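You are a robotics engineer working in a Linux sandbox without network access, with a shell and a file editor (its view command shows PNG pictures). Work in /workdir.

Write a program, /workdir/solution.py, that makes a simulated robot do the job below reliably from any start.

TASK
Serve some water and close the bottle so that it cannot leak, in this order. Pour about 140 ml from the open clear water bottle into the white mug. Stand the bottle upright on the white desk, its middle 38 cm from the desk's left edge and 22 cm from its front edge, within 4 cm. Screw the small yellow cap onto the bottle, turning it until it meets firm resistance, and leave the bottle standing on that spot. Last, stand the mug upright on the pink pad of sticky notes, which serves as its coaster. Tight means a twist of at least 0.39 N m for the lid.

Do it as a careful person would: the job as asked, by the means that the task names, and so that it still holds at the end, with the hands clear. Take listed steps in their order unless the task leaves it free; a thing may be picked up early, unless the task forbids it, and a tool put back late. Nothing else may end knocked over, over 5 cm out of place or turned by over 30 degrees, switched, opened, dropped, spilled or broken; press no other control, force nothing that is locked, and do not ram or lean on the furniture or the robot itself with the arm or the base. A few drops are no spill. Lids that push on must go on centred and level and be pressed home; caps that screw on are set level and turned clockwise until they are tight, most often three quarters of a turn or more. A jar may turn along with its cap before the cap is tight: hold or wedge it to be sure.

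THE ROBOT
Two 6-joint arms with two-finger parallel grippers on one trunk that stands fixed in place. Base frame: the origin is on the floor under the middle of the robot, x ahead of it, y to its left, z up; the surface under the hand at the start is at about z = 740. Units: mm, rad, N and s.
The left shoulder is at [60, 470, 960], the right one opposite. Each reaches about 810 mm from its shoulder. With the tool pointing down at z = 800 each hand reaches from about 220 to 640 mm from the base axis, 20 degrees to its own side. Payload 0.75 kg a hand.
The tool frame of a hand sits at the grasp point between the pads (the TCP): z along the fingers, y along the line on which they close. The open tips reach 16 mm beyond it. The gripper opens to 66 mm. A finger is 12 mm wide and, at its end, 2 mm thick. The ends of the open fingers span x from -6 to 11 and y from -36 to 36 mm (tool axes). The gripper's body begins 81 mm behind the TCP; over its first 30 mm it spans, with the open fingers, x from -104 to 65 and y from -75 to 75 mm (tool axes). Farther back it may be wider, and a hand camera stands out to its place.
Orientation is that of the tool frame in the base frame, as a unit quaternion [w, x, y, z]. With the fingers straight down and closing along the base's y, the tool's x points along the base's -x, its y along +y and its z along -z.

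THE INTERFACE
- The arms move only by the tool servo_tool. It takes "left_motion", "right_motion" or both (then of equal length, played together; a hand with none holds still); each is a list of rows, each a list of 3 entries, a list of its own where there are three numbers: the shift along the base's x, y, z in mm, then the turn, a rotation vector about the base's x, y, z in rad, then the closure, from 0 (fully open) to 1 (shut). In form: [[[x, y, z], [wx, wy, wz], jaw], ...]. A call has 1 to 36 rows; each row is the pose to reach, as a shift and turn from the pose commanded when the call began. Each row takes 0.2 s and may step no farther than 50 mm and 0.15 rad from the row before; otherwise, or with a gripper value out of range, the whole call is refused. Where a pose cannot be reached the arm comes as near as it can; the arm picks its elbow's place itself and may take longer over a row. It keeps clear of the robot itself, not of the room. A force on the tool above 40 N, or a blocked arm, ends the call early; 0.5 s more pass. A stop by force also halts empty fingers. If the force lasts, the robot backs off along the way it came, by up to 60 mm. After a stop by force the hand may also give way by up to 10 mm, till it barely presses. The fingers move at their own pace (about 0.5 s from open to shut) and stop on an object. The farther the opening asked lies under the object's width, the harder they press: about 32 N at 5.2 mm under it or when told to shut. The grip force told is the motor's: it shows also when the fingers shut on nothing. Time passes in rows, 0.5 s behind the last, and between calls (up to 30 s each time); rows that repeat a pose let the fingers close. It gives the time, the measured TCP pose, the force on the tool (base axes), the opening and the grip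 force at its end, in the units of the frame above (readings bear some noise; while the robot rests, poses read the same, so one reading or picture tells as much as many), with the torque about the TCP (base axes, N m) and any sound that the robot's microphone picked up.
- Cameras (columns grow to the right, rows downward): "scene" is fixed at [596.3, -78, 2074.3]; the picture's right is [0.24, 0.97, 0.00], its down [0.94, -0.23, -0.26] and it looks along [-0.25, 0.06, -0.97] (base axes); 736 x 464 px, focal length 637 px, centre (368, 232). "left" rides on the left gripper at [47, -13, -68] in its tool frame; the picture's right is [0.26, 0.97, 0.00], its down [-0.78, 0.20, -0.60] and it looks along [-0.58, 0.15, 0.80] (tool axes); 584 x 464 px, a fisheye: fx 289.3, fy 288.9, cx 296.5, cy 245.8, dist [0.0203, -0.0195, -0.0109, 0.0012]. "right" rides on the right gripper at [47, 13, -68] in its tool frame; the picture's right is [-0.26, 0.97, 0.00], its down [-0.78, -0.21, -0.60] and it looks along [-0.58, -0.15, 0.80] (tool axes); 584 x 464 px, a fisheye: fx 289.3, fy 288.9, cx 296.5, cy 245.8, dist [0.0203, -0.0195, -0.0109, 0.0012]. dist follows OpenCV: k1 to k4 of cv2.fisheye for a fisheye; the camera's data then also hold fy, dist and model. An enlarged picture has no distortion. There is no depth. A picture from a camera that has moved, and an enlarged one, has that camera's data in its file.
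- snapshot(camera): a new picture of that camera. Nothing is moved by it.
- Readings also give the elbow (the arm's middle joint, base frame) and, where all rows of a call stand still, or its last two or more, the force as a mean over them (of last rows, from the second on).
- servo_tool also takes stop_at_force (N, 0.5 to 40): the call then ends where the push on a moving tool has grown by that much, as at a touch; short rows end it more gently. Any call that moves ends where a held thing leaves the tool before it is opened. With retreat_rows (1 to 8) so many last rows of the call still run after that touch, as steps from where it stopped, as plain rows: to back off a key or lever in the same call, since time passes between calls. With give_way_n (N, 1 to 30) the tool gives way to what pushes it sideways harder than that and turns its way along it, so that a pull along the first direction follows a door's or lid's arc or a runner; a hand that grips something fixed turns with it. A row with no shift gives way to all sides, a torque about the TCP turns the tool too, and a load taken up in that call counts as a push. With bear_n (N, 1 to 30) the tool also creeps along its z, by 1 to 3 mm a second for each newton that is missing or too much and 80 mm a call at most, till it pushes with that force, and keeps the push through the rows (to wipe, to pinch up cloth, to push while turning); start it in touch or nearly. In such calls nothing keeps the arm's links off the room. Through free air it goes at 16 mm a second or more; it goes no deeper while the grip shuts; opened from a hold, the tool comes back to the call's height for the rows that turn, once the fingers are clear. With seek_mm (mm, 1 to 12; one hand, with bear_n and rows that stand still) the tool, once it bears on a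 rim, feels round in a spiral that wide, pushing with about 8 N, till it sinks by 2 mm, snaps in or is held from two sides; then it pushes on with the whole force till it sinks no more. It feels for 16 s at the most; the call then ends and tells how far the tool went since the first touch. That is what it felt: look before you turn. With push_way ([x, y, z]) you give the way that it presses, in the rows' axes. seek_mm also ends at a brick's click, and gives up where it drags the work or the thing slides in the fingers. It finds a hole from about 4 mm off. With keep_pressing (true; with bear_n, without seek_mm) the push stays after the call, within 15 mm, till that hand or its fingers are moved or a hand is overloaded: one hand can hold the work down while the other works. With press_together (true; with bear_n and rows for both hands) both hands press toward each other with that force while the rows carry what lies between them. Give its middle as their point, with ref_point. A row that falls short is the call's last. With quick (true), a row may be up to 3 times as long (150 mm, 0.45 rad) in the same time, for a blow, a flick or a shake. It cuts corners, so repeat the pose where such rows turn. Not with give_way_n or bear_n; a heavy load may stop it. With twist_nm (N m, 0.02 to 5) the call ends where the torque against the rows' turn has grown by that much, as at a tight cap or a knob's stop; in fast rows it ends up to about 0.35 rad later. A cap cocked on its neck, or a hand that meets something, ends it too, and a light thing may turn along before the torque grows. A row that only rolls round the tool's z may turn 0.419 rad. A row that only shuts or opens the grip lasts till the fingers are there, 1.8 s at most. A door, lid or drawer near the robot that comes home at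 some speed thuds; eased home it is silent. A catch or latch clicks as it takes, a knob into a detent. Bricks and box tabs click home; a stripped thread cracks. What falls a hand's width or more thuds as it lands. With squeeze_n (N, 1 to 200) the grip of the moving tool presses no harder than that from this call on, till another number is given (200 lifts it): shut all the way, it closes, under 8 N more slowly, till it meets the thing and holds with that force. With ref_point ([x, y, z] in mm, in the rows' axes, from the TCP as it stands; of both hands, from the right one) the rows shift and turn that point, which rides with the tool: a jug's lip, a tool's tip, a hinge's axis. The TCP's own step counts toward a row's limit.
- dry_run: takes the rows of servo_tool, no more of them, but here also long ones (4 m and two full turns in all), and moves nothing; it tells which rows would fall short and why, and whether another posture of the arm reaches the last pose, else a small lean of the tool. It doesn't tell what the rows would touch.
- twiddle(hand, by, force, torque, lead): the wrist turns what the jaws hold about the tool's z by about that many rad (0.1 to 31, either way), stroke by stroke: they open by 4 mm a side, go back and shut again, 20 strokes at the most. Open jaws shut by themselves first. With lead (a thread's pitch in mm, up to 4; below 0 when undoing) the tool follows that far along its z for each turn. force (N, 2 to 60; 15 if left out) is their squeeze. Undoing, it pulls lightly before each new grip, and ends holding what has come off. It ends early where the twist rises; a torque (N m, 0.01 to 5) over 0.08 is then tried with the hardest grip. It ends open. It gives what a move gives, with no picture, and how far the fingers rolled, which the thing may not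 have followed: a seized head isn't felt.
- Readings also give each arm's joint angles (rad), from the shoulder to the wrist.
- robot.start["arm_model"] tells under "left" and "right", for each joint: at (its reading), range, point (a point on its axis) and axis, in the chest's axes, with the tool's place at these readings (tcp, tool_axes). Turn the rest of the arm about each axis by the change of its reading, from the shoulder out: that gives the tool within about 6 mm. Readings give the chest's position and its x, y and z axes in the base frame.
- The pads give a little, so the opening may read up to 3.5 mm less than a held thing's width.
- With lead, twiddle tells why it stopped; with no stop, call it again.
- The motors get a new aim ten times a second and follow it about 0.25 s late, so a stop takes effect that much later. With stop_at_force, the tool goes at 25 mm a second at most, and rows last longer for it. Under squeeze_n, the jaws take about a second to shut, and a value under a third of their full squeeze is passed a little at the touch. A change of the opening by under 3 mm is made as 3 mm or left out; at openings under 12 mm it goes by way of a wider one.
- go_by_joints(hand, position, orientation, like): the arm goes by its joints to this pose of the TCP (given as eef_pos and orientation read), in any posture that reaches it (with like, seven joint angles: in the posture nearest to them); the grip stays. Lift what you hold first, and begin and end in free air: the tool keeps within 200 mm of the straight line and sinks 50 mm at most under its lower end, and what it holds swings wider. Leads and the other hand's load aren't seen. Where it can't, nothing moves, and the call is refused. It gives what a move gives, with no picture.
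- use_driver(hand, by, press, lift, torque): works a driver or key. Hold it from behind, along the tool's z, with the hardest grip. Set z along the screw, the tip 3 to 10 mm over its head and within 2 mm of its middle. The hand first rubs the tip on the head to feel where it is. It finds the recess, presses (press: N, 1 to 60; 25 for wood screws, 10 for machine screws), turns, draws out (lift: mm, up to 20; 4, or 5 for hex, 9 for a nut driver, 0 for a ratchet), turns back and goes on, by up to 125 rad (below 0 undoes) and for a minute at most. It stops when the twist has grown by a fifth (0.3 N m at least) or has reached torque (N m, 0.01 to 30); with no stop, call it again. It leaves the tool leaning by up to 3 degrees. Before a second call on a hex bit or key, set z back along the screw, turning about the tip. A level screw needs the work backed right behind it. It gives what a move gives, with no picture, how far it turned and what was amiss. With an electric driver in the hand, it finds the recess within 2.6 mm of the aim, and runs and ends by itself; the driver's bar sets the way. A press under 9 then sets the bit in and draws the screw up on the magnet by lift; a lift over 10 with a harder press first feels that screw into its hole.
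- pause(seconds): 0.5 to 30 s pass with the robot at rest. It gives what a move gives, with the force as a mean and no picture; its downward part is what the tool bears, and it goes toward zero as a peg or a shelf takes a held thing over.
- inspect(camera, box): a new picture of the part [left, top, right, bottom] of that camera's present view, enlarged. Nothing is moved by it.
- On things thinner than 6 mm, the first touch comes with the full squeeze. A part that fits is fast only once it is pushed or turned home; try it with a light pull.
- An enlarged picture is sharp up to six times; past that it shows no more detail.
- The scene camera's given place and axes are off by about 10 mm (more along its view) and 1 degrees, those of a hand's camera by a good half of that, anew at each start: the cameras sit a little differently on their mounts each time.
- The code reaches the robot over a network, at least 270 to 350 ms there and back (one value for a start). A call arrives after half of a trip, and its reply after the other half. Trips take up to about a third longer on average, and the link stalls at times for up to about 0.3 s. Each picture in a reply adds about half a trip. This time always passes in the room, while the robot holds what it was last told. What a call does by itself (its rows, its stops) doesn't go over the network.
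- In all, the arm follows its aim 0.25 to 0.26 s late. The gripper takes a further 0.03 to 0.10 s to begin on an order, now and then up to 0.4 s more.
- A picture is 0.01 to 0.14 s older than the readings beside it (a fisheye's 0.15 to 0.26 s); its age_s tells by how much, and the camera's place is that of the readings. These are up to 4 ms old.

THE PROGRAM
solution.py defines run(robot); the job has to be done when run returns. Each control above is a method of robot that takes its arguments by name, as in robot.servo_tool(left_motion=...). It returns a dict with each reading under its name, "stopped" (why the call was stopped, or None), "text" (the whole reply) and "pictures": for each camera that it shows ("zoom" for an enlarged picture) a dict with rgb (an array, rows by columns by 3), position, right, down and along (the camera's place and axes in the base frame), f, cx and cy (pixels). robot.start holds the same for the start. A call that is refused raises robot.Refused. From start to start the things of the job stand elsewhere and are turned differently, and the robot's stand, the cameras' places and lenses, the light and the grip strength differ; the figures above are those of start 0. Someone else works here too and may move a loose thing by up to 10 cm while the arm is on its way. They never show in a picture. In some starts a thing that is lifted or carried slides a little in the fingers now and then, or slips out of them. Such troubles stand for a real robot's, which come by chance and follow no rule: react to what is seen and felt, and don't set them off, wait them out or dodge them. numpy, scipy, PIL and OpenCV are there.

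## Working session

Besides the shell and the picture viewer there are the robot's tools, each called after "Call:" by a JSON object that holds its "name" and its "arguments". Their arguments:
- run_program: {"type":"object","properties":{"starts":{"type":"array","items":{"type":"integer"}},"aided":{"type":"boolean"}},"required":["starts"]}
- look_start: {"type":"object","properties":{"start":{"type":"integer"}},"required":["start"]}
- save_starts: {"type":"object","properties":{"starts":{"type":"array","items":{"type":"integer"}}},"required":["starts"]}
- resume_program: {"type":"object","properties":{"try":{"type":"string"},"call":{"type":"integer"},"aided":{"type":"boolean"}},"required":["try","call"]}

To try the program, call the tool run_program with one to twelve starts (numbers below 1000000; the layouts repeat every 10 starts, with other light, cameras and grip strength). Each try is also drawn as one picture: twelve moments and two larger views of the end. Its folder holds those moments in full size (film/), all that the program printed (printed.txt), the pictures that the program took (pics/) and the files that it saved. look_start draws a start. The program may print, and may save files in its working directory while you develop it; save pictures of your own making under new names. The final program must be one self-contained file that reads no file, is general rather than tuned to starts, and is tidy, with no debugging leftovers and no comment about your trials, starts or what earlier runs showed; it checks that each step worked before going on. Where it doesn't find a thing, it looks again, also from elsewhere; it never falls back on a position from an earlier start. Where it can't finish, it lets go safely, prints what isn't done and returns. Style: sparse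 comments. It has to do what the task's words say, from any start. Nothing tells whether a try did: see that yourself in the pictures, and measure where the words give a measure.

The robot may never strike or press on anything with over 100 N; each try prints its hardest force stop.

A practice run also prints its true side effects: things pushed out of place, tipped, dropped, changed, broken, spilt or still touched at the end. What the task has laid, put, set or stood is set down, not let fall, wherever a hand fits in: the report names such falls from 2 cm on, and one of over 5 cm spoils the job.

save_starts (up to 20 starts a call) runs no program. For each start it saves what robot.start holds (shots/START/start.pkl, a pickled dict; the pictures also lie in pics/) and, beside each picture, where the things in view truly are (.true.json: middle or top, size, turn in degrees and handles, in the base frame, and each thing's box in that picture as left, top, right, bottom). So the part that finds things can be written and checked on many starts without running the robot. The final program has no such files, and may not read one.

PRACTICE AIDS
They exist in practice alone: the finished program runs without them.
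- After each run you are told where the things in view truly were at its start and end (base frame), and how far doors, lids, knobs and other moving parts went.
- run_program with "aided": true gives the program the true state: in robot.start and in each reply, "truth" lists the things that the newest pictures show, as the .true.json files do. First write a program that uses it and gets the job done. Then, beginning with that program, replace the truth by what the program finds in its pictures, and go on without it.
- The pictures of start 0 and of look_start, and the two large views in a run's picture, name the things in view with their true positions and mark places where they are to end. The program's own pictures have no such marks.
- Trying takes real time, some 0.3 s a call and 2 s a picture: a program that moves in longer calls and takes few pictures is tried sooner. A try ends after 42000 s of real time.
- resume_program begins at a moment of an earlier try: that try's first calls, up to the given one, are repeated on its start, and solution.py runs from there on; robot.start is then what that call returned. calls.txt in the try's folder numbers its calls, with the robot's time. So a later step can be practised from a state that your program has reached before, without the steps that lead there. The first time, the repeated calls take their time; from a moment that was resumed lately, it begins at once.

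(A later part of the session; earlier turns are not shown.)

View /tmp/a.png

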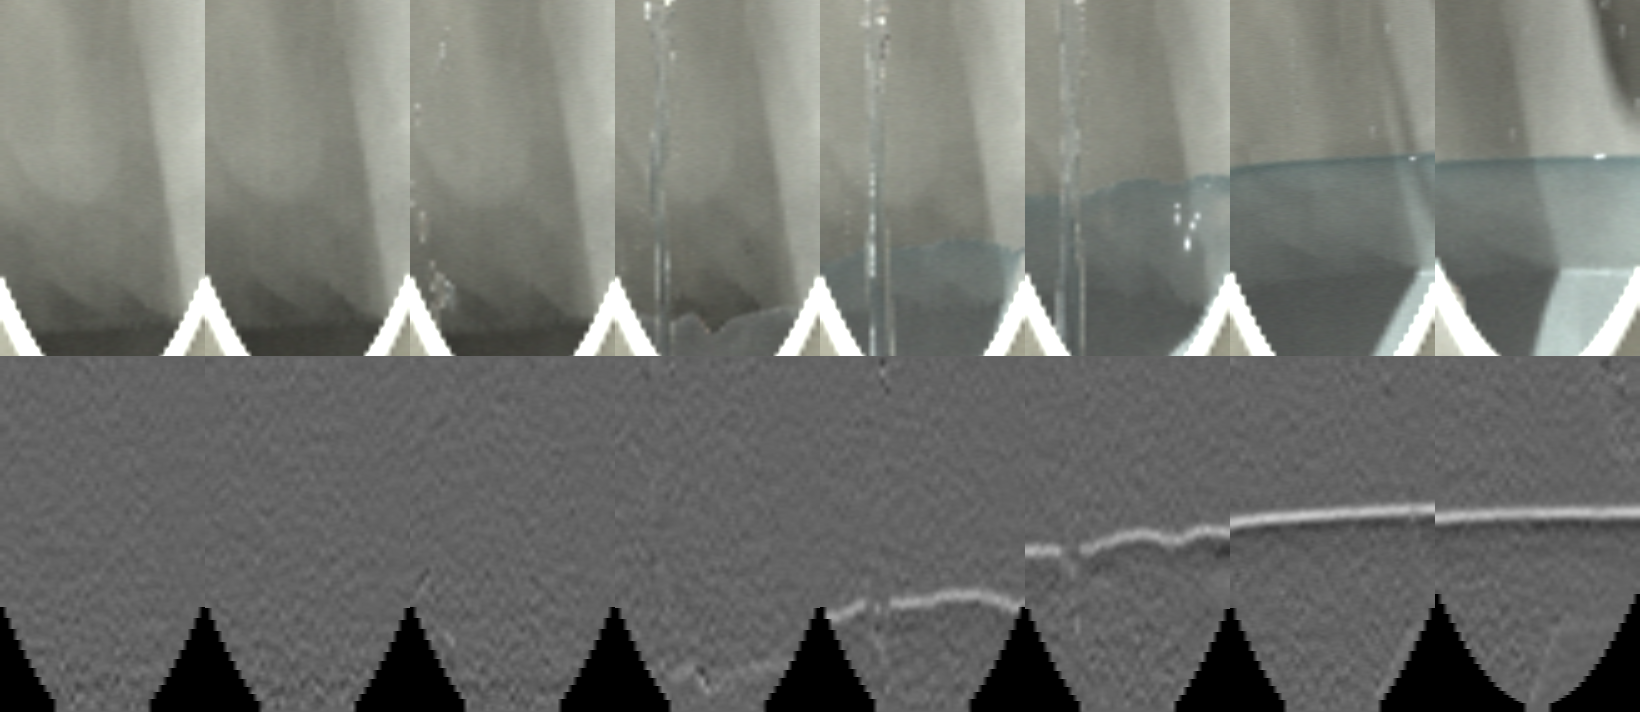

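```bash
cd /workdir; ls; ls dev runs; cat dev/p1.py; cat dev/p2.py
```

```text
cam.py
dev
pics
runs
shots
solution.py
start0
tab.py
dev:
basic.py
cal1.py
design.py
devrec.py
e1.py
e2.py
e3.py
e4.py
e5.py
e6.py
e7.py
e8.py
e9.py
ebase.py
fit1.py
fit2.py
jl.py
kin.py
lag.py
mk.sh
p1.py
p2.py
p3.py
p3o.py
p3old.py
sfm.py
sfm_004_start0.pkl
sfm_004_start13.pkl
sfm_004_start25.pkl
t.py
vw.py

runs:
002_start9
003_start0
004_start0
004_start13
004_start25
005_start0
005_start6
006_start0
007_start0
008_start0
009_start0
010_start0
011_start0
012_start0
013_start0
014_start0
015_start0
016_start0
017_start0
018_start0
import itertools
import math

import cv2
import numpy as np
from scipy import ndimage
from scipy.optimize import least_squares
from scipy.spatial.transform import Rotation

DEG = math.pi / 180
UP = np.array([0.0, 0.0, 1.0])
JOINTS = [0, 1, 3, 4, 5, 6]


class Failed(Exception):
    pass


# ---------------------------------------------------------------- geometry

def unit(v):
    v = np.asarray(v, float)
    return v / (np.linalg.norm(v, axis=-1, keepdims=True) + 1e-12)


def norm(v):
    return float(np.linalg.norm(v))


def rot(w):
    return cv2.Rodrigues(np.asarray(w, float))[0]


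def log(R):
    return Rotation.from_matrix(R).as_rotvec()


def heading(angle):
    return np.array([math.cos(angle), math.sin(angle), 0.0])


def bearing(v):
    return math.atan2(v[1], v[0])


def tool_axes(azimuth, pitch, roll=0.0):
    """Tool pointing along the azimuth and down by the pitch; at roll 0 its camera is underneath."""
    z = heading(azimuth) * math.cos(pitch) - UP * math.sin(pitch)
    y = heading(azimuth + math.pi / 2)
    return np.column_stack([np.cross(y, z), y, z]) @ rot([0, 0, roll])


class Chain:
    """An arm's kinematics."""

    def __init__(self, start, side):
        model = start["arm_model"][side]
        C, origin = np.array(start["chest axes"], float).T, np.array(start["chest position"], float)
        self.at = np.array(model["at"])[JOINTS]
        self.axis = unit(np.array(model["axis"])[JOINTS] @ C.T)
        self.point = np.array(model["point"])[JOINTS] @ C.T + origin
        self.low, self.high = np.array(model["range"])[JOINTS].T
        self.tcp = C @ np.array(model["tcp"]) + origin
        self.tool = Rotation.from_matrix(C @ np.array(model["tool_axes"]).T).as_matrix()
        self.shoulder = self.point[1]

    def frames(self, q):
        R, t = np.eye(3), np.zeros(3)
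        axes, points = np.empty((6, 3)), np.empty((6, 3))
        for i in range(6):
            axes[i], points[i] = R @ self.axis[i], R @ self.point[i] + t
            R = R @ rot(self.axis[i] * (q[i] - self.at[i]))
            t = points[i] - R @ self.point[i]
        return R @ self.tcp + t, R @ self.tool, axes, points

    def fk(self, q):
        return self.frames(q)[:2]

    def ik(self, p, R, seed):
        q = np.array(seed, float)
        for _ in range(50):
            p1, R1, axes, points = self.frames(q)
            error = np.r_[p - p1, 200 * log(R @ R1.T)]
            if norm(error) < 0.03:
                return q
            J = np.hstack([np.cross(axes, p1 - points), 200 * axes]).T
            step = J.T @ np.linalg.solve(J @ J.T + 4 * np.eye(6), error)
            q = np.clip(q + step * min(1, 0.3 / np.abs(step).max()), self.low, self.high)
        return None


class View:
    """A picture with the place and axes (right, down, along) of its camera."""

    def __init__(self, picture):
        self.rgb = picture["rgb"]
        self.p = np.array(picture["position"], float)
        self.R = Rotation.from_matrix(np.column_stack([picture[k] for k in ("right", "down", "along")])).as_matrix()
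        self.f = np.array([picture["f"], picture.get("fy", picture["f"])])
        self.c = np.array([picture["cx"], picture["cy"]])
        self.dist = np.r_[picture["dist"][::-1], 1] if picture.get("model") == "fisheye" else None
        if self.dist is None:
            self.c = self.c - 0.5

    def pixels(self, points):
        d = (np.asarray(points, float) - self.p) @ self.R
        if self.dist is None:
            return self.c + self.f * d[..., :2] / np.maximum(d[..., 2:], 1e-3)
        r = np.linalg.norm(d[..., :2], axis=-1, keepdims=True) + 1e-9
        angle = np.minimum(np.arctan2(r, d[..., 2:]), 1.25)
        return self.c + self.f * angle * np.polyval(self.dist, angle ** 2) * d[..., :2] / r

    def own_rays(self, pixels):
        m = (np.asarray(pixels, float) - self.c) / self.f
        if self.dist is None:
            return unit(np.concatenate([m, np.ones_like(m[..., :1])], -1))
        r = angle = np.linalg.norm(m, axis=-1, keepdims=True) + 1e-12
        for _ in range(8):
            angle = r / np.polyval(self.dist, angle ** 2)
        return np.concatenate([np.sin(angle) * m / r, np.cos(angle)], -1)

    def rays(self, pixels):
        return self.own_rays(pixels) @ self.R.T

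    def sample(self, image, points, outside=0.0):
        uv = self.pixels(points).astype(np.float32)
        return cv2.remap(image, uv[..., 0], uv[..., 1], cv2.INTER_LINEAR, borderValue=(outside,) * 4)


# ---------------------------------------------------------------- arms

SAG = np.array([0, -0.195, -0.09, -0.6, -0.65, 0]) * DEG  # per N m
BAND = np.array([0.2, 0.7, 0.4, 0.17, 0.27, 0.27]) * DEG
BAND_PER_NM = np.array([0, 0.06, 0.03, 0.2, 0.1, 0]) * DEG


class Arm:
    """One arm. Poses are true ones: the readings corrected by the calibration."""

    def __init__(self, robot, readings, side):
        self.robot, self.readings, self.side = robot, readings, side
        self.chain = Chain(robot.start, side)
        self.error = np.zeros(12)  # joint offsets, then the camera's turn and shift on its mount
        self.jaw, self.load = 0.0, 0.0
        self.band, self.trim = BAND.copy(), np.zeros(6)
        self.aim = self.read_pose()

    def call(self, control, **arguments):
        reply = getattr(self.robot, control)(**arguments)
        self.readings.update(reply)
        return reply

    def read(self, name):
        return self.readings[f"{self.side}_{name}"]

    def read_pose(self):
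        w, x, y, z = self.read("orientation")
        return np.array(self.read("eef_pos"), float), Rotation.from_quat([x, y, z, w]).as_matrix()

    def read_joints(self):
        return np.array(self.read("joint angles"), float)[JOINTS]

    def joints(self):
        return self.read_joints() + self.error[:6]

    def pose(self):
        q, (p, R) = self.read_joints(), self.read_pose()
        (p0, R0), (p1, R1) = self.chain.fk(q), self.chain.fk(q + self.error[:6])
        return p1 + R1 @ R0.T @ (p - p0), R1 @ R0.T @ R

    def camera_pose(self, view, error):
        (p0, R0), (p1, R1) = self.chain.fk(view.q), self.chain.fk(view.q + error[:6])
        return p1 + R1 @ (R0.T @ (view.told_p - p0) + error[9:]), R1 @ rot(error[6:9]) @ R0.T @ view.told_R

    def look(self, box=None):
        if box is None:
            picture = self.robot.snapshot(camera=self.side)["pictures"][self.side]
        else:
            picture = self.robot.inspect(camera=self.side, box=[int(v) for v in box])["pictures"]["zoom"]
        view = View(picture)
        view.arm, view.q, view.told_p, view.told_R = self, self.read_joints(), view.p, view.R
        view.p, view.R = self.camera_pose(view, self.error)
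        if box is None:
            self.lens = view
        return view

    def zoom(self, point, radius):
        """An enlarged picture of a ball round the point."""
        lens = self.lens
        tool_p, tool_R = self.chain.fk(lens.q + self.error[:6])
        p, R = self.chain.fk(self.joints())
        centre = tool_p + tool_R @ R.T @ (point - p)
        u, v = lens.pixels(centre)
        height, width = lens.rgb.shape[:2]
        half = min(max(lens.f[0] * radius / norm(centre - lens.p), 40), 160)
        u, v = np.clip(u, half, width - half), np.clip(v, half, height - half)
        return self.look([u - half, v - half, u + half, v + half])

    def posture(self, p, R, seed=None):
        q = self.chain.ik(np.asarray(p, float), R, self.joints() if seed is None else seed)
        if q is None:
            raise Failed(f"the {self.side} hand can't reach {np.round(p)}")
        return q

    def friction(self, q):
        """Middle and half width of the band within which a joint's aim may lie without moving it."""
        p, R, axes, points = self.chain.frames(q)
        torque = np.zeros(6)
        for place, mass, n in (((points[1] + points[2]) / 2, 0.8, 2), ((points[2] + points[4]) / 2, 0.75, 3),
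                               (points[4] + R[:, 2] * 70, 0.85, 6), (p, self.load, 6)):
            torque[:n] += (axes[:n] * np.cross(place - points[:n], -0.0098 * mass * UP)).sum(1)
        return SAG * torque + self.trim, self.band + BAND_PER_NM * np.abs(torque)

    def swing(self, q):
        """Goes by the joints, through free air."""
        before, q = self.read_joints(), q - self.error[:6]
        middle, half = self.friction(q)
        q = np.clip(q + middle + half * np.sign(q - before), self.chain.low, self.chain.high)
        p, R = self.chain.fk(q)
        x, y, z, w = Rotation.from_matrix(R).as_quat()
        reply = self.call("go_by_joints", hand=self.side, position=p.tolist(), orientation=[w, x, y, z],
                          like=np.insert(q, 2, 0.0).tolist())
        self.aim = self.read_pose() if reply["stopped"] else (p, R)
        return reply

    def send(self, aims, **options):
        """Plays poses, given as they would be read; ends at a stop."""
        for first in range(0, len(aims), 36):
            part = aims[first:first + 36]
            rows = [[(p - self.aim[0]).tolist(), log(R @ self.aim[1].T).tolist(), self.jaw] for p, R in part]
            reply = self.call("servo_tool", **{f"{self.side}_motion": rows}, **options)
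            self.aim = self.read_pose() if reply["stopped"] else part[-1]
            if reply["stopped"]:
                break
        return reply

    def follow(self, poses, step=20.0, turn=0.1, **options):
        """Goes straight through the poses, with each joint's aim leading by its friction."""
        path, last = [self.joints()], self.pose()
        for p, R in poses:
            d, w = p - last[0], log(R @ last[1].T)
            n = max(1, math.ceil(norm(d) / step), math.ceil(norm(w) / turn))
            for i in range(1, n + 1):
                path.append(self.posture(last[0] + d * i / n, rot(w * i / n) @ last[1], path[-1]))
            last = p, R
        path = np.array(path) - self.error[:6]
        way, aims, previous = np.zeros(6), [], self.aim
        for i, q in enumerate(path):
            change = path[max(i, 1)] - path[max(i, 1) - 1]
            way = np.where(np.abs(change) > 0.03 * DEG, np.sign(change), way)
            middle, half = self.friction(q)
            p, R = self.chain.fk(q + middle + way * half * (1 if i else 0.7))
            d, w = p - previous[0], log(R @ previous[1].T)
            n = max(1, math.ceil(norm(d) / 45), math.ceil(norm(w) / 0.14))
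            aims += [(previous[0] + d * k / n, rot(w * k / n) @ previous[1]) for k in range(1, n + 1)]
            previous = p, R
        return self.send(aims, **options)

    def move(self, p, R=None, **options):
        return self.follow([(np.asarray(p, float), self.pose()[1] if R is None else R)], **options)

    def settle(self, p, R, within=1.0, tries=5):
        """Creeps to a pose close by, joint by joint."""
        goal = self.posture(p, R) - self.error[:6]
        extra = np.zeros(6)
        for _ in range(tries):
            if norm(self.pose()[0] - p) < within:
                break
            q = self.read_joints()
            way = np.where(np.abs(goal - q) > 0.07 * DEG, np.sign(goal - q), 0)
            middle, half = self.friction(q)
            extra = np.where(extra * way > 0, extra, 0)
            self.send([self.chain.fk(np.where(way, goal, q) + middle + way * half * 0.85 + extra)] * 2)
            extra += np.where(way, goal - self.read_joints(), 0) + way * 0.03 * DEG
        return norm(self.pose()[0] - p)

    def grip(self, jaw, rows=3, **options):
        self.jaw = float(jaw)
        self.send([self.aim] * rows, **options)
        return self.read("grip_width")


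# ---------------------------------------------------------------- calibration

# Places (mm) and azimuth, pitch and roll (degrees) from which the hands survey the desk.
SURVEY = {
    "right": [(300, -200, 1130, 10, 50, -10), (290, 20, 1110, 40, 50, -30), (390, -10, 1080, 30, 70, -40),
              (470, -220, 1070, 70, 90, 0), (440, -170, 1120, 80, 50, 10), (290, -120, 1060, 80, 50, 10),
              (330, -160, 1080, 90, 50, 100), (480, -50, 1080, 10, 50, 100), (290, -30, 1080, -30, 90, 0)],
    "left": [(430, 70, 1110, -20, 70, -80), (310, 80, 1070, -10, 50, 10), (280, 230, 1100, -40, 50, -40),
             (290, 80, 1130, -100, 50, -70), (330, 30, 1050, -70, 90, 0), (440, 0, 1100, -10, 50, 100),
             (430, 210, 1070, -80, 50, 60), (300, 150, 1070, -60, 50, 50), (470, 230, 1100, -70, 50, -30)],
}
PARK = {"right": (300, -480, 1130, 0, 90, 0), "left": (270, 340, 1130, -30, 90, 0)}
ERROR_SPREAD = np.r_[np.array([1, 0.7, 0.8, 2.5, 2.5, 2.5, 0.6, 0.6, 0.6]) * DEG, 6, 6, 6]


def station(arm, spec):
    arm.swing(arm.posture(spec[:3], tool_axes(*np.array(spec[3:]) * DEG), [0.9, 0.2, 1.4, 0, 1, 0]))


def features(view):
    grey = cv2.cvtColor(view.rgb, cv2.COLOR_RGB2GRAY)
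    keys, codes = cv2.SIFT_create(1500, contrastThreshold=0.02).detectAndCompute(grey, None)
    return view.own_rays(np.array([k.pt for k in keys]) - 0.25), np.sqrt(codes / codes.sum(1, keepdims=True))


def matches(a, b):
    likeness = a[1] @ b[1].T
    best, top = likeness.argmax(1), np.partition(likeness, -2, axis=1)[:, -2:]
    sure = (1 - top[:, 1] < 0.56 * (1 - top[:, 0])) & (likeness.argmax(0)[best] == np.arange(len(best)))
    pairs = np.hstack([a[0][sure], b[0][best[sure]]])
    return pairs[np.linalg.norm(pairs[:, :3] - pairs[:, 3:], axis=1) > 0.015]


def calibrate(arms, views):
    """Fits joint offsets and camera mounts so that the rays to features shared by two views meet."""
    found = [features(v) for v in views]
    pairs = [(i, j, matches(found[i], found[j])) for i, j in itertools.combinations(range(len(views)), 2)
             if norm(views[i].told_p - views[j].told_p) > 30]
    data = np.vstack([np.c_[np.tile([i, j], (len(m), 1)), m] for i, j, m in pairs if len(m) >= 10])
    first, second = data[:, :2].T.astype(int)

    def misses(x):
        errors = dict(zip(arms, x.reshape(2, 12) * ERROR_SPREAD))
        p, R = map(np.array, zip(*[v.arm.camera_pose(v, errors[v.arm]) for v in views]))
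        a, b = np.einsum("nij,nj->ni", R[first], data[:, 2:5]), np.einsum("nij,nj->ni", R[second], data[:, 5:])
        base = unit(p[first] - p[second])
        ta, tb = np.cross(base, a), np.cross(base, b)
        return (ta * b).sum(1) / np.sqrt((ta ** 2).sum(1) + (tb ** 2).sum(1))

    x = np.zeros(24)
    for scale in np.r_[np.geomspace(0.06, 0.002, 14), [0.002] * 5]:
        miss = misses(x)
        J = np.column_stack([(misses(x + d) - miss) / 1e-3 for d in np.eye(24) * 1e-3])
        weight = 1 / (2 * scale * (1 + (miss / scale) ** 2)) ** 2
        x -= np.linalg.solve(J.T @ (J * weight[:, None]) + np.eye(24), J.T @ (weight * miss) + x)
    for arm, error in zip(arms, x.reshape(2, 12) * ERROR_SPREAD):
        arm.error = error
    for view in views:
        view.p, view.R = view.arm.camera_pose(view, view.arm.error)
    return np.abs(misses(x)) < 0.004
```

```bash
cd /workdir; cat dev/p3.py; cat dev/devrec.py; cat dev/mk.sh; cat dev/ebase.py; cat dev/vw.py; cat cam.py
```

```text
# ---------------------------------------------------------------- seeing

RING = (15.5, 4.6)  # radius and height of the yellow ring on the bottle's neck
CAP = (15.2, 10.5)
RIM = (37.8, 1.55)  # radius of the mug's rim and half its thickness


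def circle(n):
    a = np.arange(n) * 2 * math.pi / n
    return np.column_stack([np.cos(a), np.sin(a), np.zeros(n)])


def grid(*axes):
    return np.stack(np.meshgrid(*axes, indexing="ij"), -1)


def channels(view):
    return cv2.split(cv2.GaussianBlur(view.rgb.astype(np.float32), (0, 0), 0.8))


def yellowness(view):
    r, g, b = channels(view)
    return np.clip((np.minimum(r, g) - b - 0.5 * np.maximum(0.7 * r - g, 0)) / (np.maximum(r, g) + 15), 0.15, 0.55) * 6


def lightness(view):
    return np.log(sum(channels(view)) + 20) * 6


def cylinder_outline(sight, shape, axis=UP):
    """Points on the outline of a cylinder seen along the sight, and the way out from each."""
    out = circle(48) @ Rotation.align_vectors([axis], [UP])[0].as_matrix().T
    away = np.sign(sight @ axis) * (out @ sight)
    points = out * shape[0] - np.sign(away)[:, None] * axis * shape[1] / 2
    along = np.cross(axis, out)
    way = unit(np.cross(along, sight))
    return points, way * np.sign(((points * way).sum(1)))[:, None]


def rim_outline(sight):
    out = circle(60)
    way = unit(np.cross(np.cross(UP, out), sight + out * RIM[0]))
    return np.vstack([out * RIM[0] + way * RIM[1] * k for k in (1, -1)]), np.vstack([way, -way])


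def locate(views, image, outline, guess, span):
    """Where within the span of the guess the image is most clearly higher inside the outline than outside."""
    images, best, span = [image(v) for v in views], np.array(guess, float), np.array(span, float)
    step = max(1.0, (np.prod(2 * span + 1) / 12000) ** (1 / np.count_nonzero(span)))
    while True:
        places = best + grid(*[np.arange(-(s // step), s // step + 1) * step for s in span]).reshape(-1, 3)
        score = np.zeros(len(places))
        for view, picture in zip(views, images):
            points, way = outline(best - view.p)
            gap = max(0.8, 0.7 * step, 1.3 * norm(best - view.p) / view.f[0])
            inner, outer = (view.sample(picture, places[:, None] + points + way * gap * k, np.nan) for k in (-1, 1))
            rise = np.nan_to_num(np.tanh(inner - outer))
            score += np.maximum(rise, -0.3 * rise).mean(1) / len(views)
        best = places[score.argmax()]
        if step < 0.25:
            return best, float(score.max())
        span, step = np.minimum(span, 2.1 * step), step / 2.5

import pickle, time
np.set_printoptions(precision=2, suppress=True, linewidth=170)
REPLAY = None
class Rec:
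    def __init__(self, robot):
        self._r = robot; self.start = robot.start; self.Refused = robot.Refused; _REC[:] = [self]; self.rec = []; self.notes = []; self.old = []
        if REPLAY:
            d = pickle.load(open(f'/workdir/runs/{REPLAY[0]}/rec.pkl', 'rb')); self.start = d['start']; self.old = d['rec'][:REPLAY[1]]
    def __getattr__(self, name):
        f = getattr(self._r, name)
        def g(**kw):
            i = len(self.rec)
            if i < len(self.old):
                assert self.old[i][0] == name, (i, name, self.old[i][0])
                self.rec.append(self.old[i]); return self.old[i][2]
            r = f(**kw); self.rec.append((name, kw, r)); return r
        return g
    def save(self, **extra):
        pickle.dump(dict(start=self.start, rec=self.rec, notes=self.notes, **extra), open('rec.pkl', 'wb'))
def dump(v):
    return dict(rgb=v.rgb, p=v.p, R=v.R, f=v.f, c=v.c, dist=v.dist, side=v.arm.side if hasattr(v, 'arm') else 'scene', q=getattr(v, 'q', None))
import builtins
_REC = []
def print(*a, **k):
    if _REC and len(_REC[0].rec) < len(_REC[0].old): return
    builtins.print(*a, **k)
#!/bin/bash
# usage: mk.sh "files" [run ncalls]
cd /workdir/dev; cat $1 > ../solution.py
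if [ -n "$2" ]; then sed -i "s/^REPLAY = None/REPLAY = ('$2', $3)/" ../solution.py; fi

CAMERA = {"left": (np.array([48.7, -11.5, -68.0]), unit([-0.58, 0.15, 0.80])),
          "right": (np.array([48.7, 12.3, -67.5]), unit([-0.58, -0.15, 0.80]))}

def vantage(arm, target, distance, azimuth, pitch):
    R = tool_axes(azimuth, pitch)
    place, along = CAMERA[arm.side]
    return target - R @ (place + distance * along), R

def survey(robot, L, Rr, V):
    station(L, PARK['left'])
    views = []
    for arm in (Rr, L):
        for spec in SURVEY[arm.side]:
            station(arm, spec)
            arm.call('pause', seconds=0.5)
            views.append(arm.look())
        station(arm, PARK[arm.side])
    ok = calibrate((L, Rr), views)
    print(len(ok), ok.mean(), [a.error / ERROR_SPREAD for a in (L, Rr)])
    V['survey'] = [dump(v) for v in views]
    return views

import sys,pickle; sys.path.insert(0,'/workdir/dev')
from p1 import *
np.set_printoptions(precision=2, suppress=True, linewidth=190)
def mk(d):
    v=View.__new__(View); v.__dict__.update(d); return v
def loadrun(r): return pickle.load(open(f'/workdir/runs/{r}/rec.pkl','rb'))
def sheet(ims,cols,path='/tmp/a.png'):
    h=max(i.shape[0] for i in ims); w=max(i.shape[1] for i in ims); rows=-(-len(ims)//cols)
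    W=np.zeros((rows*h,cols*w,3),np.uint8)
    for k,i in enumerate(ims):
        if i.ndim==2: i=np.dstack([i]*3)
        W[k//cols*h:k//cols*h+i.shape[0],k%cols*w:k%cols*w+i.shape[1]]=np.clip(i,0,255)
    cv2.imwrite(path,W[...,::-1])
def elev(v,B,z0,z1,half,res,grid=10):
    n=unit(np.r_[(np.array(B)-v.p)[:2],0]); r=np.cross(n,UP)
    u=np.arange(-half,half,res); z=np.arange(z1,z0,-res)
    P=np.r_[B[:2],0]+u[None,:,None]*r+z[:,None,None]*UP
    im=v.sample(v.rgb,P).copy(); o=im.copy()
    for zz in range(int(z0//grid*grid),int(z1),grid):
        y=int(round((z1-zz)/res)); cv2.line(im,(0,y),(im.shape[1],y),(0,0,255)); cv2.putText(o,str(zz),(0,y),0,.4,(255,255,0))
    for uu in range(-int(half//grid*grid),int(half),grid):
        x=int(round((uu+half)/res)); cv2.line(im,(x,0),(x,im.shape[0]),(255,0,0) if uu==0 else (0,0,255))
    return cv2.addWeighted(im,.3,o,.7,0)
import numpy as np, cv2, pickle, json
def load(s): return pickle.load(open(f'/workdir/shots/{s}/start.pkl','rb'))
def truth(s):
    T={}
    for c in ['scene','left','right']:
        for t in json.load(open(f'/workdir/shots/{s}/pics/000_{c}.true.json'))['things']:
            T.setdefault(t['name'],t)
    return T
def proj(p,P):
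    P=np.atleast_2d(P)-p['position']
    x,y,z=P@p['right'],P@p['down'],P@p['along']
    if p.get('model')=='fisheye':
        r=np.hypot(x,y)+1e-9; t=np.arctan2(r,z); k=p['dist']
        td=t*(1+k[0]*t**2+k[1]*t**4+k[2]*t**6+k[3]*t**8)
        return np.c_[p['cx']+p['f']*td*x/r,p['cy']+p['fy']*td*y/r]
    return np.c_[p['cx']+p['f']*x/z,p['cy']+p['f']*y/z]
def ortho(p,z=740,x0=150,x1=850,y0=-450,y1=400,res=1.):
    xs=np.arange(x1,x0,-res); ys=np.arange(y1,y0,-res)
    X,Y=np.meshgrid(xs,ys,indexing='ij')
    uv=proj(p,np.c_[X.ravel(),Y.ravel(),np.full(X.size,z)]).astype(np.float32)
    return cv2.remap(p['rgb'],uv[:,0].reshape(X.shape),uv[:,1].reshape(X.shape),cv2.INTER_LINEAR)
```

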